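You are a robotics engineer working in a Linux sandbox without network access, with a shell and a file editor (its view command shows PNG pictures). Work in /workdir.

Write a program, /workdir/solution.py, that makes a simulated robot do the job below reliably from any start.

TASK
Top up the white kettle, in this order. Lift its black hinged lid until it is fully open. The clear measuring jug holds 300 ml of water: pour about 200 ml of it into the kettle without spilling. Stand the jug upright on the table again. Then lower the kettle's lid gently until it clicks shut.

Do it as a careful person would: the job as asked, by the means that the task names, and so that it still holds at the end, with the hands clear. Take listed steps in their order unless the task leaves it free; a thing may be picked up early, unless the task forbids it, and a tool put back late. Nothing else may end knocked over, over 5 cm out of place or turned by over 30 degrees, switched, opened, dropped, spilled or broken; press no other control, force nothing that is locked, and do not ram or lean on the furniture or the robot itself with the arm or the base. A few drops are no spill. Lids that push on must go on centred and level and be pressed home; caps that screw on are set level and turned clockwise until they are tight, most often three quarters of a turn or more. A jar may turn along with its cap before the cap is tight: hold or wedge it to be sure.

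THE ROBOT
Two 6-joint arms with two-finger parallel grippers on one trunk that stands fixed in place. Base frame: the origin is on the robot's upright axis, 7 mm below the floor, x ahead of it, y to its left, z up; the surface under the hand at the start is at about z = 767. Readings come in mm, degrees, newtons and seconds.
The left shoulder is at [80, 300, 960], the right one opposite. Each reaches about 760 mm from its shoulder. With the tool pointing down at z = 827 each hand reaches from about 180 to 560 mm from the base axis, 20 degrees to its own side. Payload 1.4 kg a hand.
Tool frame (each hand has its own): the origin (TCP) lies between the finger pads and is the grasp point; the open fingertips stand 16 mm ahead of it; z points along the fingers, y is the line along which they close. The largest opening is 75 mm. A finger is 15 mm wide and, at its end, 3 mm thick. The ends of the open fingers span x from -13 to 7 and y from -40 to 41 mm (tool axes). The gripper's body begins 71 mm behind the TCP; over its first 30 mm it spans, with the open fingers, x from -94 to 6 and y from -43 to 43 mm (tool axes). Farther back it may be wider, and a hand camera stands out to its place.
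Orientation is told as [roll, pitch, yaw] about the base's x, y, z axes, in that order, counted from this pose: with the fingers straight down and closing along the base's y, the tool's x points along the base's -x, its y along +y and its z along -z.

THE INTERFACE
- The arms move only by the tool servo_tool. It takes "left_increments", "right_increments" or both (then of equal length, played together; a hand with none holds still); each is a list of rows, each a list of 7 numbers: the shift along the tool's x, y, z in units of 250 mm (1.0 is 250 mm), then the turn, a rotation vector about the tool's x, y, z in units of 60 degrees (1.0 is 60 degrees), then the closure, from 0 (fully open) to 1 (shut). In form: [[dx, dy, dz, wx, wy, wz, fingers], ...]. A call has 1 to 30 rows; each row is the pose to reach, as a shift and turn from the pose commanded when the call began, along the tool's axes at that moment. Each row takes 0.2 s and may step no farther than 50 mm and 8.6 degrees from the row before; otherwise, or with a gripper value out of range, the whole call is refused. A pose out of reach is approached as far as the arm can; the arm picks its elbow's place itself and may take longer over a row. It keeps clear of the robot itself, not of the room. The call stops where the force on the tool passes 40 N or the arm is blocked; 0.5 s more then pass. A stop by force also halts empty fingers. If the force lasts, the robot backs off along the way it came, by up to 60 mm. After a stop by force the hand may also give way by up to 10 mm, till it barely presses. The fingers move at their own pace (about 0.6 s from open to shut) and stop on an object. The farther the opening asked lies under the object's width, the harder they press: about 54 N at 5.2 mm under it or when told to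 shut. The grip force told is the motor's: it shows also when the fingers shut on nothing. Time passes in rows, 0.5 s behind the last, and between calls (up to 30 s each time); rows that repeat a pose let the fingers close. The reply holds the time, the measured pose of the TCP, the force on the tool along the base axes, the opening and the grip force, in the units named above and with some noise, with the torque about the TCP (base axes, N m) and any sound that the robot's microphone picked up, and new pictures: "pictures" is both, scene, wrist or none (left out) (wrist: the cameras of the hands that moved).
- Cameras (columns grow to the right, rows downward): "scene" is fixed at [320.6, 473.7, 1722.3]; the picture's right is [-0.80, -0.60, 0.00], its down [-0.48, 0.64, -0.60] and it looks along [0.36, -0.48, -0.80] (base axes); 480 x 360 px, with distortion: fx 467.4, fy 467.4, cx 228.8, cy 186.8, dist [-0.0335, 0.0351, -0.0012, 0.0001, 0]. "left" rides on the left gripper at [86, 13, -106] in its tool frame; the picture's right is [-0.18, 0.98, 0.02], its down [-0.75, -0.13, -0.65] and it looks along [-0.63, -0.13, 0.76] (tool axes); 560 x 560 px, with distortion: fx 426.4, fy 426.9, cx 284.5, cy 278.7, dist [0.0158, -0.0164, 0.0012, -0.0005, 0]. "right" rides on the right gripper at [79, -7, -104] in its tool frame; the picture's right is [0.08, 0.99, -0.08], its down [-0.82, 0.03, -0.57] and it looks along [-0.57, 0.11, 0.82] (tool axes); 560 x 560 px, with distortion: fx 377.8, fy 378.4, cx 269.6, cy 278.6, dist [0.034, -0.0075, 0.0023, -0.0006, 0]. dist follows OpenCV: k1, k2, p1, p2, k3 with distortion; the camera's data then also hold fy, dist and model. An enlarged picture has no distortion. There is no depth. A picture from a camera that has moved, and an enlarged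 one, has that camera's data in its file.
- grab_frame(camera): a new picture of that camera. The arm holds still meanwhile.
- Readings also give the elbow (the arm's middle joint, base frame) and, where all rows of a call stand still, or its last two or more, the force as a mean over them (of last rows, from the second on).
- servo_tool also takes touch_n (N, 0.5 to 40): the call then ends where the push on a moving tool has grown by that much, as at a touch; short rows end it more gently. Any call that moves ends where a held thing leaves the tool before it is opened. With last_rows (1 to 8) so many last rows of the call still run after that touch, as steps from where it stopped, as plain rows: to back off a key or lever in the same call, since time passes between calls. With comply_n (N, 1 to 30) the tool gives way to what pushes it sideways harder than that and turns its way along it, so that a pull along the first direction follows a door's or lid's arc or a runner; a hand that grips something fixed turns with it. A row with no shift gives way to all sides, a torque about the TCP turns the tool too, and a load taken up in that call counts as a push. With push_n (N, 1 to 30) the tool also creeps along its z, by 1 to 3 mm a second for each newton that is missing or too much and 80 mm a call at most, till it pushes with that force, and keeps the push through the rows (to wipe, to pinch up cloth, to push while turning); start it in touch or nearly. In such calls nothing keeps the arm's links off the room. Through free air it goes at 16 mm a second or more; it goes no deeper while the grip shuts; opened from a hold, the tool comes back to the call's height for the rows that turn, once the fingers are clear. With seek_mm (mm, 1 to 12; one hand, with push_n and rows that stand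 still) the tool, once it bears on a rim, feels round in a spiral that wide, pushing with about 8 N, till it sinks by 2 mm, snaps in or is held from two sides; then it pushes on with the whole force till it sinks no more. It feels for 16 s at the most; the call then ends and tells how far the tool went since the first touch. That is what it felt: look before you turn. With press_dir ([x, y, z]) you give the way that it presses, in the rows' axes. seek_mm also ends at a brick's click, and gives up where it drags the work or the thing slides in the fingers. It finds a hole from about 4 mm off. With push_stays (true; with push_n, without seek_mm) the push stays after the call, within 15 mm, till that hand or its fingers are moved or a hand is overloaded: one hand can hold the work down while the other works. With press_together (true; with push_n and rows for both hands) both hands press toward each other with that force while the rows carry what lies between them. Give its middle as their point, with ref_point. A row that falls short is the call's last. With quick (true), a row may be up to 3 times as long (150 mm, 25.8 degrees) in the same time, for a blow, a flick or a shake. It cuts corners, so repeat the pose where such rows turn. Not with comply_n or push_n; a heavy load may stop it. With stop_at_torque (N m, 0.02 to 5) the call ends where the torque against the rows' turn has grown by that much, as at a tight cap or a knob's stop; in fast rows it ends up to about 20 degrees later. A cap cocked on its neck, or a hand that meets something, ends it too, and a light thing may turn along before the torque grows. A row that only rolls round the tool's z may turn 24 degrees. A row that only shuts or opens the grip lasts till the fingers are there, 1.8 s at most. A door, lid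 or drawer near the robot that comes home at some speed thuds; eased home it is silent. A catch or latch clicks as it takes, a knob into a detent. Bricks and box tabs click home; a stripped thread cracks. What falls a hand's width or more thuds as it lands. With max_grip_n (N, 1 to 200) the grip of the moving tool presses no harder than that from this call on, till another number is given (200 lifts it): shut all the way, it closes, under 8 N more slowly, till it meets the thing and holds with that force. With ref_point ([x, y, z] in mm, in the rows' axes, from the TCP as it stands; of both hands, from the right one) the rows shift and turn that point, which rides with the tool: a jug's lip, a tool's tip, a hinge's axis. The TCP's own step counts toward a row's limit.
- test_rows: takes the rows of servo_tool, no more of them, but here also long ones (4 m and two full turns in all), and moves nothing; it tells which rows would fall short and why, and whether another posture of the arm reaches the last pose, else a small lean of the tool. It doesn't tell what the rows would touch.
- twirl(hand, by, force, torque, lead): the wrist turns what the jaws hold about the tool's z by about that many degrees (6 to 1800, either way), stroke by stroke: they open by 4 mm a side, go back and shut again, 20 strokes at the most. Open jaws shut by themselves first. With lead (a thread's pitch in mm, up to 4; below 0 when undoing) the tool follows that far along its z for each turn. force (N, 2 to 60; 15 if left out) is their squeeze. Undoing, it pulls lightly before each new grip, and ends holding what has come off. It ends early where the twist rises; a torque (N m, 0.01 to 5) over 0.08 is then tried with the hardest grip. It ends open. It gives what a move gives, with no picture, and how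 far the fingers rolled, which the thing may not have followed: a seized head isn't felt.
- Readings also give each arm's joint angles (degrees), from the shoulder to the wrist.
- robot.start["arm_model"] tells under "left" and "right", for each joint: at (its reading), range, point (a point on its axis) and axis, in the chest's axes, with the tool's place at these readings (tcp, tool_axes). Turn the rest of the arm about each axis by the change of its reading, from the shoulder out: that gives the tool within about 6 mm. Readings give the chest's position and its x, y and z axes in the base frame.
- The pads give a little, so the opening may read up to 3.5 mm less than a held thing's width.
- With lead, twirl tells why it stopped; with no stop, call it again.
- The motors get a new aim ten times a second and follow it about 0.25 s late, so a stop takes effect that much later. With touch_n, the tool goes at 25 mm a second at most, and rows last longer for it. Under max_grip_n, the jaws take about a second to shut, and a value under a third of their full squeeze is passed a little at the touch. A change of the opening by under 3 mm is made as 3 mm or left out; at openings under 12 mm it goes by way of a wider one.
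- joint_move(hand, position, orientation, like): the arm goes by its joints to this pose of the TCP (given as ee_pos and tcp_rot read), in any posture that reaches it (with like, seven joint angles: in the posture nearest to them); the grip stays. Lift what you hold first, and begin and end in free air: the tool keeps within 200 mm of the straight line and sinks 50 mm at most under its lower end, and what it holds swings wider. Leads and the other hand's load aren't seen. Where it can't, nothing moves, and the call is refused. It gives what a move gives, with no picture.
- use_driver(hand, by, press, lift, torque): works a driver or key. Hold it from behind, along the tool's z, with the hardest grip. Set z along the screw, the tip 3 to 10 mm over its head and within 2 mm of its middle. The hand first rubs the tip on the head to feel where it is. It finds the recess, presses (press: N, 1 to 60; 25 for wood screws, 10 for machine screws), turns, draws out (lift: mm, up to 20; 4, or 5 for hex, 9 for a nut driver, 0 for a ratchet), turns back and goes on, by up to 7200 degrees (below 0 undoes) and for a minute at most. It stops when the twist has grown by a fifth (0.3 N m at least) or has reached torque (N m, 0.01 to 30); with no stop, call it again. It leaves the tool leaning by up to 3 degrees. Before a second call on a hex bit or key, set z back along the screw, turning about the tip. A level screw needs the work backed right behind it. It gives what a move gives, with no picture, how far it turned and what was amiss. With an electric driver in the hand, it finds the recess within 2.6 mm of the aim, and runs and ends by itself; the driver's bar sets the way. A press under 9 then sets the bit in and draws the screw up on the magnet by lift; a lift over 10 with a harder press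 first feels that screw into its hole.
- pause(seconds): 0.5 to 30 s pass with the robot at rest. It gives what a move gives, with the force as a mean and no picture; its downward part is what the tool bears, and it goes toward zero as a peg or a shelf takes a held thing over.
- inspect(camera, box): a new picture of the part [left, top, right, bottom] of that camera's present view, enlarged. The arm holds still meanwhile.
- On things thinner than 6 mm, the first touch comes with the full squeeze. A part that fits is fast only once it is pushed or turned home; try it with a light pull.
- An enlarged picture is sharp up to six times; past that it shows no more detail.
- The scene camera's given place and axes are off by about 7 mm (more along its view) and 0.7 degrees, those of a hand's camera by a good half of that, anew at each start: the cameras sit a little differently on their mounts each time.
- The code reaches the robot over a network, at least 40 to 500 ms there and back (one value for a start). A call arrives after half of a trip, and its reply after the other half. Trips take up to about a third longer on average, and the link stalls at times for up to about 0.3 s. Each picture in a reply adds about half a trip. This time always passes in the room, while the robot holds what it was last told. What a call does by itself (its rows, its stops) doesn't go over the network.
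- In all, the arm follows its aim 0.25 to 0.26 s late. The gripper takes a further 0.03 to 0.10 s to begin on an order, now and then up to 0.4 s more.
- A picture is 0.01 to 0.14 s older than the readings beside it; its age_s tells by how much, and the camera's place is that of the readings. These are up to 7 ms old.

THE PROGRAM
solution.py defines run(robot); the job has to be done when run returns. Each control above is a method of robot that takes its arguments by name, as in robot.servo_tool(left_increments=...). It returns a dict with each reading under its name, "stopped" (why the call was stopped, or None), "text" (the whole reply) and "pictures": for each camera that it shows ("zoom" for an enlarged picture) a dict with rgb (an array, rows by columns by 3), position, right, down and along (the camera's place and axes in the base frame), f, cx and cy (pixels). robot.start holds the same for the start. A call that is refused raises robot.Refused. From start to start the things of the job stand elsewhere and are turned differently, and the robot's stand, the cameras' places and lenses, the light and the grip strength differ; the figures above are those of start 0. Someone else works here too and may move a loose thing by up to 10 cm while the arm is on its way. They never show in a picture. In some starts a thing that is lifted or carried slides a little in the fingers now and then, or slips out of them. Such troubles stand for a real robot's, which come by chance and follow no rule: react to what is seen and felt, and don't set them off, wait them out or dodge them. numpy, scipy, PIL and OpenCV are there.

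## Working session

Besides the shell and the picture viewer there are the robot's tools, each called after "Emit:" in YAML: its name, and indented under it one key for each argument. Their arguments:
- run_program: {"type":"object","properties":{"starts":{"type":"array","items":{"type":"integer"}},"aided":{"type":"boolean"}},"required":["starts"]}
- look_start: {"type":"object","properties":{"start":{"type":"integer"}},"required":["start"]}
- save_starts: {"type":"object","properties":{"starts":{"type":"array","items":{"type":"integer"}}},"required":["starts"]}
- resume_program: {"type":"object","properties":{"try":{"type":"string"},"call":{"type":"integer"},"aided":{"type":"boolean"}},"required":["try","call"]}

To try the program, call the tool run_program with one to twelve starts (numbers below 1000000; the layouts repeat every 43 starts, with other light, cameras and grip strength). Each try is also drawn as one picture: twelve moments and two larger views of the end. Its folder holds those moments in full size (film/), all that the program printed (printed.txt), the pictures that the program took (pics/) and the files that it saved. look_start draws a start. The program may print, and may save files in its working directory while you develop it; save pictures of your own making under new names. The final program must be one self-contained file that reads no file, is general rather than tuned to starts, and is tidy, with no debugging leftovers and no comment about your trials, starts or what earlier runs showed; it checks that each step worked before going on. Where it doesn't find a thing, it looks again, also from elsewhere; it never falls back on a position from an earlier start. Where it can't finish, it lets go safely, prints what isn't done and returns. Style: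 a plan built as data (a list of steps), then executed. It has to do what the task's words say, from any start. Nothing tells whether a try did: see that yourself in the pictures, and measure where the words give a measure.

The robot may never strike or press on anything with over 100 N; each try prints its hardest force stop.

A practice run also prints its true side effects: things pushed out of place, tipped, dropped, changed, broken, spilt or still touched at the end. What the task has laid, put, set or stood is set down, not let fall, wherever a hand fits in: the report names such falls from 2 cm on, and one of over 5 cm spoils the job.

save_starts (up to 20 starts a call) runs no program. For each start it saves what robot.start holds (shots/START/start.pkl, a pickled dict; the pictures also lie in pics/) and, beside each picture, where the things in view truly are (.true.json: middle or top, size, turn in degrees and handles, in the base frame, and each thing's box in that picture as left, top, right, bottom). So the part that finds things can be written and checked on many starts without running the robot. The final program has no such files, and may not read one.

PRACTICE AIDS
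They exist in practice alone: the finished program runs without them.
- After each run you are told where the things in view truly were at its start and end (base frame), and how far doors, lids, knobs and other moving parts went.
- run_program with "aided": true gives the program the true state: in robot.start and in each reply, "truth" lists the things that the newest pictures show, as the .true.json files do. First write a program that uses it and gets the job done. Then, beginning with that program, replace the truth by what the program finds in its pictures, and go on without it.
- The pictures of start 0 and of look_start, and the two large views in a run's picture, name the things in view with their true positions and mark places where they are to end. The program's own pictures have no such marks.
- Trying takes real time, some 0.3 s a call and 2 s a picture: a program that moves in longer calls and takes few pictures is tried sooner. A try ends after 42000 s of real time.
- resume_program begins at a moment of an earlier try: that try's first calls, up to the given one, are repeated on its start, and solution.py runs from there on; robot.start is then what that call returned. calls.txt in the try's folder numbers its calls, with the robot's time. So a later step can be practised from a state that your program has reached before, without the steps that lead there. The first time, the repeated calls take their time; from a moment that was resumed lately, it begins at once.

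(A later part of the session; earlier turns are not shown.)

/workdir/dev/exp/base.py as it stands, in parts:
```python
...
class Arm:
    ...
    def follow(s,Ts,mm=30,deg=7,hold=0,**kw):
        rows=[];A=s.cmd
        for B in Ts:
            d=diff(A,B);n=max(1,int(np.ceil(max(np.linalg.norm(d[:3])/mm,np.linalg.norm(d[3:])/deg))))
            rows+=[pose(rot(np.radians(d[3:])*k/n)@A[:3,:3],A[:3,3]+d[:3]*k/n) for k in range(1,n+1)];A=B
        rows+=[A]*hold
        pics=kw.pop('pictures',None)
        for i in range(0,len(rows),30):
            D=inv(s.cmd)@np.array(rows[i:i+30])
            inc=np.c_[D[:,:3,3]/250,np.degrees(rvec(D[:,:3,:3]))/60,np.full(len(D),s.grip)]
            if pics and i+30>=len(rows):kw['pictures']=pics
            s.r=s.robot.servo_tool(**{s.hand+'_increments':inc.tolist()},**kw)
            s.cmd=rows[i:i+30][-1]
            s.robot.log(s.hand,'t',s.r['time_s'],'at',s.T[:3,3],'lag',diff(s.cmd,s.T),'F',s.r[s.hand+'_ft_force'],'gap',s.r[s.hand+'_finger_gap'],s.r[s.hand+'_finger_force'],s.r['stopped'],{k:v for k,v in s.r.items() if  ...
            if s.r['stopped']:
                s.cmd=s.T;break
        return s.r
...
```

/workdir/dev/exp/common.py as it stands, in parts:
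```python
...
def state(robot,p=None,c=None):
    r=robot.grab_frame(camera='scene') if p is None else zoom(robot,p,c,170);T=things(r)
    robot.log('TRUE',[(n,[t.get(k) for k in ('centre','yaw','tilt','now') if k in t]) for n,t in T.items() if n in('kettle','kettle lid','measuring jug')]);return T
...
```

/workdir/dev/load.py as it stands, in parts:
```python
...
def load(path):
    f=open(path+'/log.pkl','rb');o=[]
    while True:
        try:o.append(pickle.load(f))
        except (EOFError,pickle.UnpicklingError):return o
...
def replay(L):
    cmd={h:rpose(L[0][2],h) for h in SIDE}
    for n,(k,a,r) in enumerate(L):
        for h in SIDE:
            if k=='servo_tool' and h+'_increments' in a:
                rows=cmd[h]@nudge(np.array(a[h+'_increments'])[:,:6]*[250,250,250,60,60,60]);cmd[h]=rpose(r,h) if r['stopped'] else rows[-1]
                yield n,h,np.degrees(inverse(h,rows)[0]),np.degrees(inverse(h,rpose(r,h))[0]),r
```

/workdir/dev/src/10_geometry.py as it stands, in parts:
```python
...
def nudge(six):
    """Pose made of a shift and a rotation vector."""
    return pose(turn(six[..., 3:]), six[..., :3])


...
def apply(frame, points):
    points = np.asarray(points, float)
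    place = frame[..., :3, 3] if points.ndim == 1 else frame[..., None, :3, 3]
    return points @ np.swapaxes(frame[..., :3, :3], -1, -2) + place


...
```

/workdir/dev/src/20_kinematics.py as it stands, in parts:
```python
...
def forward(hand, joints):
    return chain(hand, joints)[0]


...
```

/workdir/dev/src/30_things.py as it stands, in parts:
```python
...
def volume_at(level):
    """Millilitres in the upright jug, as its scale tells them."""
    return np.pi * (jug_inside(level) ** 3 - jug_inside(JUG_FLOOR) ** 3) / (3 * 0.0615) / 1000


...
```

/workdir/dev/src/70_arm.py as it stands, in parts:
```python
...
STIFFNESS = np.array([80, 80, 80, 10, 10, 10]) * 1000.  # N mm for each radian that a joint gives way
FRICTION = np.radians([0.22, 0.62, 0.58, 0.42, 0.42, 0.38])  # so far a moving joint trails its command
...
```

```bash
cd /workdir/dev && cat src/80* && cat x2.py && cat tail.py
```

```text
# ---------------------------------------------------------------- the steps

REST = {hand: np.radians([-10 * side, -40, 95, 75, 0, 70 * side]) for hand, side in SIDE.items()}
EMPTY_JUG_N = 4.6


class Job:
    """The actions and checks that the plan is made of."""

    def __init__(self, robot):
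        self.belief = Belief(robot.start)
        self.eyes = Eyes(robot, self.belief)
        self.arms = {hand: Arm(robot, self.belief, hand) for hand in SIDE}
        self.arm = self.arms["left"]  # the one at work
        self.twisted = 0
        self.water_at_first = None

    @property
    def room(self):
        return Room.of(self.belief)

    @property
    def resting_room(self):
        return self.room._replace(arms={hand: chain(hand, REST[hand]) for hand in SIDE})

    @property
    def kettle(self):
        return self.belief.frame("kettle")

    @property
    def water(self):
        return volume_at(self.belief["level"])

    def bearing_jug(self, water=None):
        """The force and its point with which the hand carries the jug, if it does."""
        if not self.belief.holder:
            return {}
        weight = EMPTY_JUG_N + 0.0098 * np.asarray(self.water if water is None else water)
        return {"force": weight[..., None] * UP, "point": apply(self.room.hold, (2, 0, 48))}

    # ---- getting about

    def travel(self, joints, gap=None):
        way = self.room.route(self.arm.hand, self.arm.joints, joints, max(self.arm.gap, gap or 0))
        self.arm.trim = np.zeros(6)
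        self.arm.pass_through(way, STEADY if self.belief.holder else BRISK, gap, **self.bearing_jug())

    def travel_to(self, tool, gap=None):
        joints, spare = inverse(self.arm.hand, tool)
        if spare < 0:
            raise Setback(f"the {self.arm.hand} arm doesn't reach its goal")
        self.travel(joints, gap)

    def rest(self):
        if norm(self.arm.joints - REST[self.arm.hand]) > 0.2:
            self.travel(REST[self.arm.hand], FULL_GAP)

    def choose(self, ways, what):
        """Take the best of the ways that are open with both arms at rest, and put its arm to work."""
        way = best_way(ways(self.resting_room), what)
        self.work_with(way.hand or self.arm.hand)
        return way.choice

    def work_with(self, hand):
        if hand != self.arm.hand:
            self.rest()
            self.arm = self.arms[hand]

    def raise_arms(self):
        for hand, arm in self.arms.items():
            raised = inverse(hand, shift(z=100) @ arm.tool)[0]
            arm.pass_through([raised, raised - np.radians([0, 25, 0, 0, 0, 0]), REST[hand]], BRISK)

    # ---- looking

    def face(self, middle, distance, joints):
        hand = self.arm.hand
        ways = viewing_ways(self.room, hand, self.belief.mounts[hand], middle, distance, joints)
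        self.travel_to(*best_way(ways, "a place to look from").choice, FULL_GAP)

    def find(self, name):
        """Search with the scene camera, and then with the hands' cameras from several places."""
        if self.eyes.search(name, "scene"):
            return
        for hand, x, y in (("left", 600, 150), ("right", 600, -150), ("right", 480, -480), ("left", 720, 0)):
            self.work_with(hand)
            self.face((x, y, self.belief["table"] + 70), 560, REST[hand])
            if self.eyes.search(name, hand):
                return
        raise Setback(f"the {name} is nowhere to be seen")

    def find_things(self):
        self.find("kettle")
        self.find("jug")

    def watch(self, name):
        """Make sure by the hand's camera that a thing is still where it was, and measure it from there."""
        before = self.belief.frame(name)
        if not self.eyes.from_hand(self.arm.hand, name):
            raise Setback(f"the {name} doesn't show where it stood")
        if (abs(six_of(inv(before) @ self.belief.frame(name))) > [30, 30, 30, 15, 15, 15]).any():
            raise Setback(f"the {name} has moved")

    def look_at(self, name, joints):
        """Look at the whole of a thing, with the arm not far from some joint angles."""
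        self.face(apply(self.belief.frame(name), LOOKS[name].middle), 2.3 * LOOKS[name].size, joints)
        self.eyes.from_above(name)
        self.watch(name)

    def approach(self, name, hover, gap):
        """Come to a pose in a thing's frame, and measure the thing from there."""
        self.look_at(name, inverse(self.arm.hand, self.belief.frame(name) @ hover)[0])
        self.travel_to(self.belief.frame(name) @ hover, gap)
        self.watch(name)

    # ---- the kettle

    def take_knob(self, heading, slope):
        grip = lid_pose(self.belief["lid"]) @ on_knob(heading, slope)
        self.approach("kettle", shift(z=35) @ grip, 55)
        self.arm.reach(self.kettle @ grip)
        self.arm.grip(0)
        if not 12 < self.belief.gaps[self.arm.hand] < 30:
            raise Setback("the fingers missed the knob")
        return inv(self.kettle) @ self.arm.tool

    def leave_knob(self):
        self.arm.relax()
        self.arm.grip(55)
        self.arm.follow(shift(z=40) @ self.arm.tool, STEADY)

    def twist_kettle(self, heading, slope, twist):
        grip = self.take_knob(heading, slope)
        x, y, yaw = self.belief["kettle"]
        self.arm.follow(self.kettle @ about("z", np.linspace(0, twist + 3 * np.sign(twist), 12)) @ grip, (12, 3))
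        self.belief.suppose("kettle", [x, y, yaw + twist], [10, 10, 8])
        self.twisted += twist
        self.leave_knob()
        self.look_at("kettle", self.arm.joints)
        self.twisted += self.belief["kettle"][2] - yaw - twist

    def turn_kettle(self):
        choice = self.choose(twisting_ways, "the kettle")
        if choice:
            self.twist_kettle(*choice)

    def turn_kettle_back(self):
        if abs(self.twisted) > 12:
            self.twist_kettle(*self.choose(lambda room: knob_ways(room, -self.twisted), "the knob"), -self.twisted)

    def lift_lid(self):
        """Lever the lid out of its catch with a fingertip in the spout, then raise it along its arc."""
        heading, side, last_slope = self.choose(fork_ways, "the lid")
        self.approach("kettle", fork(heading, side, (-66, 0, 220), 45, FULL_GAP), FULL_GAP)
        tips = [(-51, 0, 202), (-48, 0, 192), (-46, 0, 180), (-34, 0, 180), (-34, 0, 180), (-34, 0, 183), (-34, 0, 186)]
        lever = self.kettle @ fork(heading, side, tips, [45, 45, 45, 45, 35, 25, 15], FULL_GAP)
        self.arm.reach(lever[0], spot=(1, -side * FULL_GAP / 2, 16))
        self.arm.follow(lever[1:])
        self.belief.doubt = self.belief.loosened({"kettle": [4, 4, 3]})
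        self.arm.follow(self.kettle @ fork_on_lid(heading, side, last_slope, [8, 14, 22], FULL_GAP))
        arc = self.kettle @ fork_on_lid(heading, side, last_slope, np.linspace(22, 89, 12), np.linspace(FULL_GAP, 60, 12))
        if arc[0, 2, 3] - self.arm.tool[2, 3] > 24:
            self.arm.follow(lever[[-1, 3, 0]])
            raise Setback("the lid's catch didn't give")
        self.arm.follow(arc, (9, 3), gap=60)
        self.belief.suppose("lid", LID_OPEN, 2)
        self.arm.follow(pose(place=-60 * self.kettle[:3, 0]) @ arc[-1], STEADY)

    def lower_lid(self):
        """Draw the lid out of its upright rest, and let it down on a finger until it lies on its catch."""
        heading, side, slope = self.choose(fork_ways, "the lid")
        hook, gaps = fork_over_lid(heading, side, slope)
        self.approach("kettle", shift(-25, 0, 24) @ hook[0], gaps[0])
        self.arm.reach(self.kettle @ shift(z=16) @ hook[0], spot=(1, side * gaps[0] / 2, 16))
        self.arm.follow(self.kettle @ shift(z=-4) @ hook[0])
        self.arm.follow(self.kettle @ shift(z=-4) @ hook, gap=gaps[-1])
        self.arm.follow(self.kettle @ fork_on_lid(heading, side, slope, [52, 44, 36], np.array([41, 50, 60])), gap=60)
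        way_out = fork(heading, side, [(-30, 0, 194), (-38, 0, 191), (-50, 0, 196), (-66, 0, 220)], [22, 34, 40, 40], 60)
        self.arm.follow(self.kettle @ np.vstack([fork_on_lid(heading, side, slope, [28, 20, 12], 60), way_out]), (4, 2))
        self.belief.suppose("lid", 3, 2)
        self.belief.doubt = self.belief.loosened({"kettle": [3, 3, 2]})

    def press_lid(self):
        """Hold the knob and bear down on it, harder and harder, until the catch clicks."""
        self.take_knob(*self.choose(lambda room: knob_ways(room, 0), "the knob"))
        joints, self.arm.sounds = inverse(self.arm.hand, shift(z=-3) @ self.arm.tool)[0], ""
        self.arm.trim = np.zeros(6)
        for newtons in (10, 17, 23, 28):
            self.arm.pass_through(joints, (14, 3), force=-newtons * UP)
            if "click" in self.arm.sounds:
                break
        self.belief.suppose("lid", 1, 2)
        self.arm.pass_through(joints, (14, 3))
        self.leave_knob()

    # ---- the jug

    def watch_held_jug(self):
        """Measure how the jug sits in the fingers."""
        if self.belief.gaps[self.arm.hand] < 0.8:
            raise Setback("the jug isn't in the fingers")
        self.belief.doubt = self.belief.loosened({"hold": 0.5, self.arm.hand + " play": PLAY / 2})
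        if not any([self.eyes.from_above("jug"), self.eyes.from_hand(self.arm.hand, "jug")]):
            raise Setback("the jug doesn't show in the hand")

    def lift_jug(self, grip):
        self.approach("jug", shift(z=42) @ grip, PINCH_GAP)
        self.arm.reach(self.belief.frame("jug") @ grip)
        self.arm.grip(0)
        self.belief.took_jug(self.arm.hand)
        if not 0.8 < self.belief.gaps[self.arm.hand] < 16:
            raise Setback("the fingers missed the jug's wall")
        self.arm.trim = np.zeros(6)
        self.arm.follow(shift(z=[0, 42]) @ self.arm.tool, (10, 2), **self.bearing_jug())
        self.watch_held_jug()

    def put_jug(self, place):
        """Stand the jug at a place, let go once the table bears it, and draw the fingers out."""
        def tool(height):
            return shift(z=self.belief["table"] - place[2, 3] + height) @ place @ inv(self.room.hold)

        self.travel_to(tool(40))
        self.watch_held_jug()
        self.arm.reach(tool(16), lever=2, **self.bearing_jug())
        self.arm.follow(tool(-6), (4, 1), **self.bearing_jug())
        self.arm.follow(tool(-3), (8, 2))
        self.let_jug_go()

    def let_jug_go(self):
        self.arm.relax()
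        self.arm.grip(PINCH_GAP)
        self.belief.left_jug()
        self.arm.follow(shift(z=46) @ self.arm.tool, (10, 2))

    def bring_jug(self):
        """Stand the jug anew where it can't be taken for pouring as it stands."""
        for _ in range(3):
            room = self.resting_room
            pours = serving_costs(room)
            as_it_stands = min(way.cost for way in serving_ways(room, pours))
            if as_it_stands < SHIFTING_COST + 0.5:
                return
            self.rest()
            ways = [Way(as_it_stands, None, None), *shifting_ways(room, pours, self.free_places())]
            choice = self.choose(lambda room: ways, "the jug")
            if not choice:
                return
            self.lift_jug(choice[0])
            self.put_jug(choice[1])
            self.look_at("jug", self.arm.joints)

    def free_places(self):
        jug = self.belief.frame("jug")[:3, 3]
        goals = np.array([*SHOULDER.values(), self.kettle[:3, 3], self.kettle[:3, 3] - (250, 0, 0)])
        places = (jug + np.multiply.outer([60, 120, 180, 240], unit((goals - jug) * (1, 1, 0)))).reshape(-1, 3)
        return np.vstack([jug, places[self.eyes.bare_table("scene", places)]])

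    def take_jug(self):
        self.lift_jug(*self.choose(lambda room: serving_ways(room, serving_costs(room)), "the jug"))
        self.water_at_first = self.water_at_first or self.water
def pour(self,last,pace=(8,2.5),side=0):
    cost,heading=pouring_costs(self.room,self.arm.hand,inv(self.room.hold)[None]);log('POUR',last,cost,heading)
    def tool(tilt):
        T=self.kettle@tipped(heading[0],tilt);return T@shift(*LIP)@about('z',side)@shift(*-LIP)@inv(self.room.hold)
    first=tilt_keeping(self.water)-6
    self.travel_to(tool(35));self.eyes.from_above('kettle');self.watch_held_jug()
    self.arm.follow(tool(np.linspace(35,first,5)),STEADY,**self.bearing_jug());self.eyes.from_hand(self.arm.hand,'kettle');self.watch_held_jug()
    self.arm.reach(tool(first),spot=apply(self.room.hold,LIP),lever=3,**self.bearing_jug())
    t=np.linspace(first,last,8);self.arm.follow(tool(t),pace,wait=.2,**self.bearing_jug(np.minimum(kept_at(t),self.water)))
    self.eyes.from_above('jug');self.arm.take_in(self.arm.robot.pause(seconds=4))
    self.eyes.from_hand(self.arm.hand,'kettle');self.watch_held_jug();J=self.belief.frame('jug');tl=tilt_of(J);tt=TR['measuring jug']['tilt']
    self.belief.suppose('level',level_of(min(kept_at(tl),self.water)),3)
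    self.arm.follow(tool(np.linspace(last,35,6)),STEADY,**self.bearing_jug())
    self.put_jug(self.belief.stand('jug'));self.look_at('jug',self.arm.joints)
    log('RESULT tilt %.1f true %s side %.1f lip'%(tl,tt,bearing(J[2,:3])),apply(inv(self.kettle)@J,LIP),'model %.0f seen %.0f +-%.0f first %.0f'%(kept_at(tl),self.water,8*self.belief.spread('level'),self.water_at_first))
def trial(robot):
    job=Job(robot);job.raise_arms();job.find_things();job.turn_kettle();job.lift_lid();job.bring_jug()
    for t in (63,68,73,77):job.take_jug();pour(job,t)


# ================= DEV
import pickle,time,traceback
np.set_printoptions(precision=1,suppress=True,linewidth=200)
_log=open('log.txt','w');_N=[0];TR={}
def log(*a): print(f'[{_N[0]}]',*a,file=_log,flush=True)
def tfr(n):
    t=TR[n];return shift(*t['centre'][:2],t['foot_top_z'][0])@about('z',t['yaw'])@shift(-31.5 if n=='kettle' else -15)
def tru():
    o=[]
    for n in('kettle','measuring jug'):
        if n in TR:o+=[n[0],tfr(n)[:3,3].round(),TR[n]['yaw'],TR[n]['tilt'] or '']
    return ' '.join(map(str,o+['lid',TR['kettle lid']['now']])) if 'kettle lid' in TR else ''
class Rec:
    def __init__(s,robot):
        s.r=robot;s.start=robot.start;s.Refused=robot.Refused;s.f=open('log.pkl','wb');pickle.dump(('start',{},robot.start),s.f);TR.update({t['name']:t for t in robot.start.get('truth',[])})
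    def __getattr__(s,k):
        def f(**kw):
            _N[0]+=1;r=getattr(s.r,k)(**kw);pickle.dump((k,kw,r),s.f);s.f.flush();TR.update({t['name']:t for t in r.get('truth',[])});s.last=r
            x={k:v for k,v in r.items() if k not in s.start and k not in('truth','pictures','text') and 'allow' not in k and 'mean' not in k and v}
            if x and k=='servo_tool':log('EXTRA',x)
            return r
        return f
def _wrap(cls,name,after):
    f=getattr(cls,name)
    def g(s,*a,**k):
        r=f(s,*a,**k);after(s,r,*a,**k);return r
    setattr(cls,name,g)
_F=[];_ff=open('fits.pkl','wb')
def _tr(s,r,name,camera,view):
    B=s.belief;fs=_F[-1 if name in SIDE else -2:];fr,val,_=B.expect(name,camera);out=placed(s.looks_of(name).outline,fr,val,np.zeros(7))
    if name not in SIDE:out=out[s.unhidden(camera,apply(B.camera(camera),out[:,:2].mean(1)))]
    pickle.dump((_N[0],name,r,out,s.looks_of(name).faint),_ff);_ff.flush()
    if name in SIDE or fs[0].score==0:return
    log(' see',name,camera,'ok' if r else 'NO',*['%.2f/%.0f'%(f.match,f.score) for f in fs],fs[0].change,'->',*((B['hold'],'tilt %.1f'%tilt_of(B.frame('jug'))) if name=='jug' and B.holder else (B[name],'%.1f'%val)))
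_wrap(Eyes,'fit',lambda s,r,*a:_F.append(r));_wrap(Eyes,'track',_tr)
def _pt(s,r,joints,*a,**k):
    q=np.reshape(joints,(-1,6))[-1];T=forward(s.hand,q);l=s.robot.last
    log(s.hand[0],'t%.0f'%l['time_s'],T[:3,3].round(),'miss',s.tool[:3,3]-T[:3,3],np.degrees(s.joints-q),'gap',l[s.hand+'_finger_gap'])
_wrap(Arm,'pass_through',_pt)
_bw=best_way
def best_way(ways,what):
    w=_bw(ways,what)
    if 'look' not in what:log('WAY',what,'%.1f'%w.cost,w.hand,[(c if np.ndim(c)==0 else [(int(AROUND[i]),int(LEAN[i]),int(FLIP[i])) for i in range(len(PINCHES)) if np.allclose(PINCHES[i],c)] or np.r_[c[:2,3],bearing(c[:3,0])].round()) for c in map(lambda c:c.item() if isinstance(c,np.generic) else c,w.choice or [])])
    return w
def _act(name):
    f=getattr(Job,name)
    def g(s,*a,**k):
        log('>>',name);t=time.process_time()
        try:return f(s,*a,**k)
        except Exception as e:log('!!',name,repr(e));raise
        finally:
            log('<<',name,'cpu%.0f'%(time.process_time()-t),tru(),'tab %.1f'%s.belief['table'])
            d={k:v for k,v in vars(s).items() if k not in('eyes','arms','arm','belief')}
            pickle.dump((d,vars(s.belief),{h:{k:v for k,v in vars(a).items() if k not in('robot','belief')} for h,a in s.arms.items()},s.arm.hand,s.eyes.robot.start),open(f'state{_N[0]}.pkl','wb'))
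    g.__name__=name;setattr(Job,name,g)
for _n in 'raise_arms find_things turn_kettle lift_lid bring_jug take_jug pour stand_jug lower_lid press_lid turn_kettle_back recover'.split():
    if hasattr(Job,_n):_act(_n)
if 'PLAN' in globals():PLAN[:]=[s._replace(actions=[getattr(Job,a.__name__) for a in s.actions]) for s in PLAN]
def restore(robot,path):
    d,b,arms,h,start=pickle.load(open('/workdir/runs/'+path+'.pkl','rb'));robot.start=start;job=Job(robot);vars(job).update(d);vars(job.belief).update(b)
    for k in arms:vars(job.arms[k]).update(arms[k])
    job.arm=job.arms[h];return job
_run=globals().get('run')
def run(robot):
    try:globals().get('trial',_run)(Rec(robot))
    except Exception:log(traceback.format_exc());print('CRASH')
```

```bash
cd /workdir/dev && cat load.py lg.sh pic.py t5.py ed.py; ls ../runs; bash lg.sh 020_start19 | sed -n 1,200p | cut -c1-170 | awk 'NR>28 && NR<75'
```

```text
import glob,json,pickle,sys,time
for _f in sorted(glob.glob('/workdir/dev/src/*.py')): exec(compile(open(_f).read(),_f,'exec'))
np.set_printoptions(precision=1,suppress=True,linewidth=170)
def truth(s):
    T={}
    for f in glob.glob(f'/workdir/shots/{s}/**/*.true.json',recursive=True):
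        d=json.load(open(f));d=d['things'] if isinstance(d,dict) and 'things' in d else d
        for t in d:T[t['name']]=t
    return T
def tframe(t,off): return shift(*t['centre'][:2],t['foot_top_z'][0])@about('z',t['yaw'])@shift(off)
def layout(s):
    T=truth(s);return tframe(T['kettle'],-31.5),tframe(T['measuring jug'],-15)
def shot(s): return pickle.load(open(f'/workdir/shots/{s}/start.pkl','rb'))
def load(path):
    f=open(path+'/log.pkl','rb');o=[]
    while True:
        try:o.append(pickle.load(f))
        except (EOFError,pickle.UnpicklingError):return o
def sheet(ims,cols,path='/workdir/dev/a.png'):
    ims=list(ims)+[ims[0]*0]*(-len(ims)%cols);cv2.imwrite(path,np.vstack([np.hstack(ims[i:i+cols]) for i in range(0,len(ims),cols)])[...,::-1])
def rpose(r,h): return pose(Rotation.from_euler('xyz',r[h+'_tcp_rot'],degrees=True).as_matrix()@np.diag([-1.,1,-1]),r[h+'_ee_pos'])
def draw(view,outline,faint,size=400,crop=True):
    P=view.pixels(outline[:,:2]);ok=view.holds(P.mean(1));p=P[ok].reshape(-1,2)
    lo,hi=(p.min(0)-8,p.max(0)+8) if crop and len(p) else (np.zeros(2),view.size)
    k=size/(hi-lo).max();o=(lo+hi)/2-size/k/2
    im=cv2.warpAffine(view.rgb,np.array([[k,0,-k*o[0]],[0,k,-k*o[1]]]),(size,size),flags=cv2.INTER_CUBIC)
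    if not len(p):return im
    n,off,cl=view.edges_near(outline,4,faint);q=(cl*np.exp(-.5*off**2)).max(1)
    for (a,b),m in zip((P[ok]-o)*k,q[ok]):
        a,b=a*.7+b*.3,a*.3+b*.7;cv2.line(im,tuple((a*8).astype(int)),tuple((b*8).astype(int)),(0,255,0) if m>.4 else (255,0,0),1,cv2.LINE_AA,3)
    return im
def replay(L):
    cmd={h:rpose(L[0][2],h) for h in SIDE}
    for n,(k,a,r) in enumerate(L):
        for h in SIDE:
            if k=='servo_tool' and h+'_increments' in a:
                rows=cmd[h]@nudge(np.array(a[h+'_increments'])[:,:6]*[250,250,250,60,60,60]);cmd[h]=rpose(r,h) if r['stopped'] else rows[-1]
                yield n,h,np.degrees(inverse(h,rows)[0]),np.degrees(inverse(h,rpose(r,h))[0]),r
# lg.sh RUN [from [to]] 
awk -v a=${2:-0} -v b=${3:-9999} '{if(match($0,/^\[[0-9]+\]/))n=substr($0,2,RLENGTH-2)+0} n>=a&&n<=b' /workdir/runs/$1/log.txt | grep -v ">> " | sed -E "s/\.0\b//g; s/([0-9])\.( |\])/\1\2/g; s/  */ /g; s/\[ /[/g; s/ \]/]/g; s/-0\b([^.])/0\1/g; s/\b0\././g; s/^\[([0-9]+)\]/\1/; s/ miss//; s/ see//; s/kettle /K /; s/ t[0-9]+ / /; s/ gap / g/" | cut -c1-${W:-190}
from load import *
d=glob.glob('/workdir/runs/'+sys.argv[1])[-1];L=load(d);cols,w=int(sys.argv[2]),int(sys.argv[3]);ims=[];F=[]
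try:
    f=open(d+'/fits.pkl','rb')
    while 1:F.append(pickle.load(f))
except Exception:pass
for n in sys.argv[4:]:
    for p in L[abs(int(n))][2]['pictures'].values():
        V=View(p);im=V.rgb;k=w/max(im.shape);im=cv2.resize(im,None,fx=k,fy=k,interpolation=cv2.INTER_AREA if k<1 else cv2.INTER_CUBIC);o=np.zeros((w,w,3),'u1');o[:im.shape[0],:im.shape[1]]=im;cv2.putText(o,n,(3,14),0,.5,(255,255,0));ims.append(o)
        for m,name,ok,out,faint in F:
            if m==int(n):
                P=V.pixels(out[:,:2])
                for a,b in (P[V.holds(P.mean(1))]+.5)*k-.5:cv2.line(o,tuple(((a*.7+b*.3)*8).astype(int)),tuple(((a*.3+b*.7)*8).astype(int)),(0,255,0) if ok else (255,0,0),1,cv2.LINE_AA,3)
sheet(ims,cols)
from load import *
f=lambda x:'%.1f'%x if x<99 else '-';mn=lambda W:min(W,key=lambda w:w.cost)
for s in map(int,sys.argv[1:]) if sys.argv[1:] else range(43):
    t0=time.time();K,J=layout(s);R=Room(K,0,J,None,{h:chain(h,REST[h]) for h in SIDE});o=[]
    w=mn(twisting_ways(R))
    if w.choice:o.append(f'twist {f(w.cost)} {w.choice[2]}');R=R._replace(kettle=K@about('z',w.choice[2]))
    w=mn(fork_ways(R));o.append(f'fork {f(w.cost)} {w.choice[0]} {w.choice[2]}');R=R._replace(lid=82)
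    for i in range(3):
        P=serving_costs(R);w=mn(serving_ways(R,P))
        if w.cost<SHIFTING_COST+.5:break
        j=R.jug[:3,3];pl=np.array([j]+[j+d*unit((t-j)*[1,1,0]) for t in(SHOULDER['left'],SHOULDER['right'],K[:3,3],np.array([300,300,0])) for d in(60,120,180,240)])
        v=mn(shifting_ways(R,P,pl))
        if v.cost>=w.cost:break
        o.append(f'shift {f(v.cost)}{v.hand[0]} {norm(v.choice[1][:3,3]-j):.0f} {six_of(inv(R.jug)@v.choice[1])[5]:.0f}');R=R._replace(jug=v.choice[1])
    print(s,*o,f'serve {f(w.cost)}{w.hand[0]}','%.0fs'%(time.time()-t0))
"""usage: python ed.py <<'E'  with blocks: @@ file / old / == / new"""
import sys,glob,re
for blk in re.split(r'^@@ ',sys.stdin.read(),flags=re.M)[1:]:
    head,body=blk.split('\n',1);f,*fn=head.split();p,=glob.glob(f'/workdir/dev/src/{f}*');s=open(p).read()
    if fn:  # replace a whole def/class by name
        m,=re.finditer(r'^( *)(?:def|class) '+fn[0]+r'\b',s,flags=re.M);e=re.compile(r'\n+(?= {0,%d}[^ \n])|\n*\Z'%len(m[1])).search(s,m.end())
        body=body.rstrip('\n');s=s[:m.start()]+body+s[e.start() if body else e.end():]
    else:
        old,new=re.split(r'\n==\n?',body,maxsplit=1);new=new[:-1] if new.endswith('\n') else new
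        if s.count(old)!=1:print('FAILED',s.count(old),f,old[:70]);continue
        s=s.replace(old,new)
    open(p,'w').write(s)
004_start3
004_start40
004_start59
005_start3
005_start40
005_start59
006_start20
006_start24
006_start3
006_start40
006_start59
006_start8
007_start0
007_start9
008_start20
008_start24
009_start20
009_start24
010_start24
011_start20
012_start20
013_start10
013_start14
013_start17
013_start18
013_start26
013_start30
013_start4
013_start8
014_start31
014_start33
015_start31
016_start31
017_start31
018_start16
018_start33
018_start8
019_start39
019_start40
020_start19
020_start40
23 r [553 -152 881] [-.6 -1.2 .2] [-.1 0 -.2 .5 0 .2] g39
25 r [552 -152 921] [10.1 -.8 11] [-.2 -.6 -.6 -1.6 -.6 -.6] g3.6
26 jug scene ok .48/68 .48/68 [.5 -4.1 2 -.3 1.4 4.7 0] -> [.3 -1.7 .3 .1 1.3 4.5] tilt 3.6
27 jug right ok .46/40 .36/32 [-1 -.6 2.1 -1.2 -.5 -.4 0] -> [-.3 -2.5 1.9 -.8 .9 4.1] tilt 4.1
27 << take_jug cpu2 k [444 106 758] 15 m [601 -190 806] 92 4 lid 81.7 tab 755.2
27 POUR 63 [.1] [-70]
29 r [295 212 1043] [.3 4.7 27.8] [.1 -1.9 -.5 -2.5 .7 .3] g3.6
30 K scene ok .53/162 .53/162 [.2 0 .1 .1 .1 -.1 .6] -> [447.4 102.9 14.3] 82.6
31 jug scene ok .33/39 .36/44 [-13.2 2.9 -3.4 .1 .9 -1.8 0] -> [-.9 -2.2 2 -1 .8 4] tilt 36.6
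32 jug right ok .32/28 .28/25 [-.6 .1 .1 -.7 0 -.5 0] -> [-1.3 -2.2 2.1 -1.4 .8 3.6] tilt 36.7
33 r [340 150 1078] [-2.3 1.8 21.9] [.1 -.9 -1 -2.5 1.6 .5] g3.6
35 jug scene ok .30/40 .28/38 [-2.6 .4 -2.1 .7 .6 -.7 0] -> [-1.4 -2.2 2.1 -1 1.2 3.5] tilt 59.3
36 jug right ok .41/36 .41/36 [.1 .2 .4 -.1 -.6 .1 0] -> [-1.4 -2.1 2.2 -1.1 .9 3.5] tilt 59.5
37 r [339 150 1078] [.2 1.2 19.7] [-.2 -.7 -1 -2.5 1.6 .4] g3.6
38 r [339 150 1078] [-.9 0 8.9] [0 -.6 -.1 -1.1 .6 .4] g3.6
39 r [339 150 1078] [-.4 -.4 2] [-.1 -.2 .1 -.4 .3 -.1] g3.6
40 r [339 150 1078] [-.1 -.3 -1.8] [0 -.1 .6 -.4 -.3 .3] g3.6
41 r [343 144 1080] [1.8 .4 -1.9] [0 .1 0 .3 -.7 -.2] g3.6
42 jug scene ok .24/32 .34/46 [-.7 -.6 -.3 .4 .4 -.5 0] -> [-6.5 -2.3 2.2 -.4 3.4 3.1] tilt 60.2
45 jug scene ok .33/45 .32/43 [0 .8 -.2 .3 -.1 -.1 0] -> [-6.5 -2.1 2.3 -.3 3.4 3.1] tilt 60.3
46 jug right ok .36/30 .39/34 [2 1.3 .9 -.5 -.7 .4 0] -> [-4.6 -1 3 -.5 2.9 3.4] tilt 60.5
47 r [295 213 1043] [1 .8 12.3] [0 -1.3 .5 -1.5 -.1 -.3] g3.6
49 r [554 -151 918] [12.2 .9 22.4] [0 -1.6 -.9 -1.8 -.5 -.5] g3.6
50 jug scene ok .50/71 .48/68 [4.6 -5.3 2.8 -.8 -.9 .9 0] -> [-4.3 -1.5 2.9 -.6 2.7 3.6] tilt 5.4
51 jug right ok .44/37 .46/41 [.1 .7 -.3 -.6 -.5 -.4 0] -> [-4.2 -1.1 2.7 -.9 2.4 3.3] tilt 5.7
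52 r [554 -151 894] [12.1 .1 19.1] [0 -1.5 -.4 -2 -.8 -.4] g3.6
53 r [554 -151 894] [3 2.3 6.2] [.2 -.6 .1 -.8 0 0] g3.6
54 r [554 -151 894] [-.2 .4 3.6] [.2 -.4 0 .1 -.4 0] g3.6
55 r [554 -151 872] [1.5 .7 9.2] [.2 -.7 -.7 .7 -.5 0] g3.6
56 r [554 -151 875] [-.8 .9 3.5] [.2 -.5 .1 .2 -.3 -.2] g3.6
57 r [553 -150 879] [1 .9 2.3] [.2 0 -.5 .4 -.2 -.2] g3.6
59 r [555 -149 927] [.4 -.3 -2.8] [.1 .6 -.4 .3 -.3 -.2] g39.6
60 r [514 -182 943] [-.5 -.4 -3.9] [0 .5 0 .1 -.1 -.2] g72.6
61 jug scene ok .52/92 .51/92 [1.2 -2.4 -.2 -.5 0 0 -9.6] -> [590.1 -193.7 88.2] 32.6
62 jug right ok .47/98 .47/98 [1.9 .4 -1.7 .3 -.1 .8 -.1] -> [590.2 -193.7 88.4] 32.5
62 RESULT tilt 60.5 true 63 side 1 lip [-30.7 6 232.2] model 374n 218 +-5 first 294
62 WAY the jug .1 right [[(40, 30, -1)]]
63 r [516 -181 943] [-.7 1.3 -.4] [.1 -.2 .4 -.3 .3 -.3] g72.6
64 jug scene ok .53/97 .53/97 [.2 .2 -.3 -.4 .1 0 -.5] -> [590 -193.8 88.4] 32.2
65 jug right ok .48/100 .47/98 [-.1 .1 -.7 .1 -.1 .1 .1] -> [590 -193.8 88.4] 32.3
66 r [555 -150 922] [1.1 1.1 2] [0 -.2 .1 -.4 .1 .1] g41.7
67 jug right ok .51/56 .48/53 [-2.2 .1 .8 0 .4 -.2 .3] -> [590 -193.8 88.4] 32.4
68 r [555 -150 880] [-1.3 -1 -.1] [-.1 -.3 .5 -.2 0 .4] g41.7
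70 r [554 -151 920] [10.8 -.4 11.1] [-.1 -.6 -.6 -1.8 -.8 -.7] g3.9
71 jug scene ok .49/69 .50/71 [-1.5 -3.6 3.1 -.7 1.7 3 0] -> [-.6 -1.2 .7 -.3 1.5 2.9] tilt 4.3
72 jug right ok .49/43 .48/43 [-1.9 -.5 1.3 -.7 -.3 -.7 0] -> [-2.2 -1.9 1.8 -.8 1.3 2.3] tilt 4.6
```

```bash
cd /workdir/dev && cat > t6.py <<'E'
from load import *
import re
for run in sys.argv[1:]:
    d='/workdir/runs/'+run;L=load(d);S={}
    for f in glob.glob(d+'/state*.pkl'):
        s=pickle.load(open(f,'rb'))
        if s[1]['holder']:S[int(re.findall(r'state(\d+)',f)[0])]=s[1]
    if not S:continue
    n0=min(S);b=S[n0];h=b['holder'];hold=b['hold']@nudge(b['state'][b['index']['hold']]);w=volume_at(b['state'][b['index']['level']][0]);print(run,'water',w)
    prev=None
    for n,hh,cmd,q,r in replay(L):
        if hh!=h:continue
        if n>=n0-2 and r[h+'_finger_gap']>10:break
        if n>=n0-2:
            j=np.radians(q);P=apply(forward(h,j+1e-4*np.eye(7,6,-1))@hold,np.array([2,0,48.]));J=(P[1:,2]-P[0,2])/1e-4
            g=np.degrees(J/STIFFNESS);lag=cmd[-1]-q;mv=np.clip((q-prev)/1.0,-1,1)
            net=lag-mv*np.degrees(FRICTION)
            print(n,'per N',np.array2string(g[1:],precision=2),'lag',lag[1:],'moved',(q-prev)[1:].round(),'N',(net/g)[1:],'Fz',r[h+'_ft_force'][2])
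        prev=q
E
python t6.py 020_start19 020_start40 019_start39 018_start8 018_start16 | sed -E 's/  +/ /g'
```

```text
020_start19 water 294.1188253713033
25 per N [-0.38 -0.27 -0.73 -0.17 -0.19] lag [-2.8 -1.9 -2.4 -1.4 -1. ] moved [-2. -8. 7. -1. -1.] N [5.7 4.9 3.8 6.8 4.3] Fz -7.5
28 per N [-0.29 -0.28 -0.87 0.31 -0.04] lag [-2.3 -0.3 -4.6 1.7 0. ] moved [-34. 14. 9. 21. 19.] N [5.8 3.3 5.7 4.2 9.5] Fz -2.5
29 per N [-0.42 -0.32 -1.11 0.31 -0.02] lag [-0.7 -2.3 -5.2 1.3 -0.4] moved [ 30. -24. -19. 3. 11.] N [ 3.2 5.6 4.3 2.7 46. ] Fz -7.5
33 per N [-0.38 -0.3 -0.98 0.31 0.07] lag [-2.7 -0.8 -5.2 2.1 0.6] moved [ -9. 24. -32. 26. 16.] N [5.5 4.5 4.9 5.6 3.5] Fz -3.1
37 per N [-0.38 -0.3 -0.98 0.29 0.07] lag [-2.8 -0.6 -5. 1.1 0.7] moved [-0. 1. -1. -0. 0.] N [6.8 3.6 4.7 3.7 9.6] Fz -2.9
38 per N [-0.37 -0.3 -0.97 0.33 0.09] lag [-1.1 -0.7 -3.8 1.1 0.3] moved [ 0. 1. 1. -1. 0.] N [3. 4.2 4.3 4.5 2.9] Fz -4.2
39 per N [-0.37 -0.3 -0.96 0.36 0.09] lag [-1.1 -0.7 -3.9 0.9 0.2] moved [ 0. 0. 1. -0. -1.] N [3.6 2.8 4.4 2.8 4.2] Fz -2.8
40 per N [-0.37 -0.3 -0.96 0.36 0.1 ] lag [-1.1 -1.2 -3.5 1.3 0. ] moved [ 0. 0. -0. -1. 0.] N [ 3.1 4.8 3.6 4.2 -1.6] Fz -2.8
41 per N [-0.37 -0.3 -0.95 0.27 0.11] lag [-2.6 -0.6 -5.1 2. 1.3] moved [ -0. 4. -10. 2. 6.] N [6.7 3.9 4.9 5.7 7.7] Fz -3.2
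47 per N [-0.41 -0.32 -1.11 0.33 -0.01] lag [-0.4 -2.4 -3. 0.7 -0.2] moved [ 8. -26. 37. -25. -22.] N [ 2.4 5.7 3.1 3.6 -20. ] Fz -6.7
48 per N [-0.27 -0.29 -0.88 -0.17 -0.14] lag [-0.6 -0.8 -3.1 -1.1 -0.5] moved [-36. 32. 16. -38. 4.] N [-0.1 4.8 4. 3.8 6.6] Fz -5.6
49 per N [-0.39 -0.28 -0.81 -0.11 -0.18] lag [-0.6 -1.6 -2.4 -0.2 -0.9] moved [ 39. -25. -6. 14. -30.] N [3.2 3.7 2.4 5.5 3. ] Fz -5.1
52 per N [-0.39 -0.27 -0.76 -0.13 -0.18] lag [-0.6 -0.8 -2.7 -0.9 -0.3] moved [ 1. 4. -4. -1. 0.] N [3.2 5.1 3. 3.5 2.8] Fz -2.0
53 per N [-0.38 -0.26 -0.68 -0.12 -0.16] lag [-0.5 -0.7 -1.8 -0.4 -0.4] moved [1. 1. 1. 1. 0.] N [2.9 3.6 3.2 6.2 3.3] Fz -1.4
54 per N [-0.37 -0.26 -0.65 -0.12 -0.15] lag [-0.7 -0.6 -1.7 -1.2 -0.4] moved [ 0. -0. 1. -0. 0.] N [2.3 2.2 3.3 8.1 2.4] Fz -2.5
55 per N [-0.38 -0.26 -0.66 -0.12 -0.15] lag [-0.4 0.1 -3.1 -1.1 -0.4] moved [ 1. 3. -4. -0. -0.] N [2.5 1.7 4.1 8.4 2.4] Fz -1.3
56 per N [-0.37 -0.26 -0.65 -0.12 -0.15] lag [2.1 1.2 2.5 0.9 1. ] moved [ 0. 0. 0. 0. -0.] N [-5.6 -3.6 -3.9 -6.3 -7. ] Fz 3.7
57 per N [-0.38 -0.26 -0.65 -0.13 -0.15] lag [-0.6 -0. -0.8 -0.2 -0.2] moved [ 0. -1. 0. -0. -0.] N [ 1.8 -1.1 1.4 0.7 0.9] Fz -0.8
020_start40 water 284.81647259296653
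28 per N [-0.2 -0.23 -0.44 -0.4 -0.19] lag [-1.7 -1.5 -1.7 -2. -0.9] moved [-4. -8. 10. -1. -1.] N [5.4 3.9 4.9 3.9 3.3] Fz -6.9
31 per N [-0.44 -0.31 -1.06 0.4 -0.13] lag [-1.3 -1.8 -4.4 2.6 -0.9] moved [ 51. -81. 8. 54. -18.] N [4.3 3.8 4.6 5.4 3.9] Fz -8.5
35 per N [-0.39 -0.29 -0.87 0.35 -0.03] lag [-2.7 -1. -4.7 2.4 0.1] moved [-10. 28. -39. 25. 24.] N [5.3 5.4 4.9 5.7 9.1] Fz -3.2
39 per N [-0.4 -0.29 -0.89 0.32 -0.05] lag [-2.9 -1. -4.5 1.2 -0.5] moved [-1. 1. -2. -0. 0.] N [ 6.2 5.5 4.6 4.2 13.3] Fz -4.6
40 per N [-0.39 -0.29 -0.88 0.35 -0.03] lag [-1.2 -1.5 -3.1 1. -0.5] moved [ 0. 1. 1. -0. 0.] N [ 3.2 7.2 3.8 3.3 17.8] Fz -2.2
41 per N [-0.39 -0.29 -0.88 0.36 -0.03] lag [-1.3 -1.4 -2.7 1.2 -1. ] moved [ 0. -0. 1. -1. -1.] N [ 3.3 4.7 3.4 3.9 27. ] Fz -3.4
42 per N [-0.39 -0.29 -0.87 0.39 -0.02] lag [-1.2 -1.4 -3.2 1.7 -0.6] moved [-0. 0. 1. 0. -1.] N [ 3. 5. 4.1 4.3 14.6] Fz -3.1
43 per N [-0.39 -0.29 -0.88 0.19 -0.01] lag [-1.2 -0.9 -4.3 1.2 0.1] moved [ 0. 5. -15. 1. 11.] N [ 3.4 5.2 4.4 4. 25.6] Fz -2.0
49 per N [-0.42 -0.29 -0.94 0.46 -0.11] lag [-1. -1.6 -4.1 1.2 -0.4] moved [ 9. -33. 59. -24. -38.] N [3.8 3.3 4.8 3.5 0.6] Fz -7.0
50 per N [-0.2 -0.23 -0.45 -0.39 -0.19] lag [-1.4 -0.7 -2.2 -1.9 -0.6] moved [-51. 81. -15. -56. 24.] N [3.9 5.4 3.9 3.7 5.1] Fz -3.1
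53 per N [-0.2 -0.22 -0.44 -0.38 -0.18] lag [-0.3 -0.4 -2.7 -1.3 -0.8] moved [ 2. 4. -5. 1. -0.] N [4.6 4.3 5.2 4.6 4.4] Fz -1.4
54 per N [-0.2 -0.22 -0.4 -0.38 -0.18] lag [-0.1 -0.8 -1.5 -1.3 -0.4] moved [ 0. 1. 0. 0. -0.] N [1.3 6.1 3.9 4. 2.1] Fz -1.8
55 per N [-0.2 -0.21 -0.4 -0.37 -0.18] lag [ 0.2 0.9 -4.4 -1.3 -0.7] moved [ 2. 2. -4. -0. 0.] N [ 2.2 -1.5 9.9 3.4 4.3] Fz 5.4
56 per N [-0.2 -0.21 -0.4 -0.37 -0.17] lag [1.5 1.7 0.4 0.9 0.7] moved [-0. 0. -0. 0. -0.] N [-7.9 -7.4 -1.1 -2.1 -3.9] Fz 10.1
57 per N [-0.2 -0.21 -0.4 -0.37 -0.18] lag [-0.4 -0.6 0.4 -0.2 -0.3] moved [-0. -0. 0. -0. -0.] N [ 1.7 2.7 -1. 0.4 1.5] Fz -2.3
019_start39 water 294.1471791704283
56 per N [-0.48 -0.32 -1.11 -0.21 0.38] lag [-2.7 -2.2 -4.1 -1.5 1.6] moved [-2. -9. 7. -1. 1.] N [4.3 5.2 4.1 5.7 3.2] Fz -6.9
59 per N [-0.47 -0.32 -1.09 -0.18 0.36] lag [-3. -1.4 -4.8 -0.3 1.1] moved [-1. 2. -1. 3. -2.] N [5.4 6.3 4. 4.2 3.9] Fz -4.2
62 per N [-0.48 -0.32 -1.09 -0.17 0.36] lag [-1.8 -1.5 -4.6 -0.3 1.3] moved [ 0. 5. -5. 1. -0.] N [4.2 6.6 3.8 3.3 4. ] Fz -3.2
63 per N [-0.47 -0.31 -1.03 -0.17 0.33] lag [-1.4 -1.3 -3.7 -0.7 1.3] moved [ 0. 0. 2. 1. -1.] N [3.3 5.2 4. 5.8 4.6] Fz -3.7
64 per N [-0.46 -0.3 -0.99 -0.17 0.32] lag [-1.2 -1.4 -4. -1. 1.2] moved [ 0. 0. 1. 0. -0.] N [2.9 5.3 4.3 5.7 3.8] Fz -2.4
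65 per N [-0.47 -0.31 -1.02 -0.17 0.33] lag [-1.3 0.1 -5.1 -1. 1.3] moved [ 1. 2. -4. 0. -0.] N [4.1 1.7 4.6 5.7 4.2] Fz -1.2
66 per N [-0.47 -0.31 -1.01 -0.17 0.33] lag [ 1.9 1.3 3.6 0.5 -0.8] moved [ 0. 1. -0. -0. -0.] N [-4.1 -3.4 -3.7 -3. -2.3] Fz 4.5
67 per N [-0.47 -0.31 -1. -0.17 0.32] lag [-0.5 -0.1 -1.3 0.1 0.1] moved [-0. -0. 1. 0. 0.] N [ 1. -0.5 1.7 -0.5 0.2] Fz -2.0/workdir/dev/t6.py:18: RuntimeWarning: divide by zero encountered in divide
  print(n,'per N',np.array2string(g[1:],precision=2),'lag',lag[1:],'moved',(q-prev)[1:].round(),'N',(net/g)[1:],'Fz',r[h+'_ft_force'][2])
```

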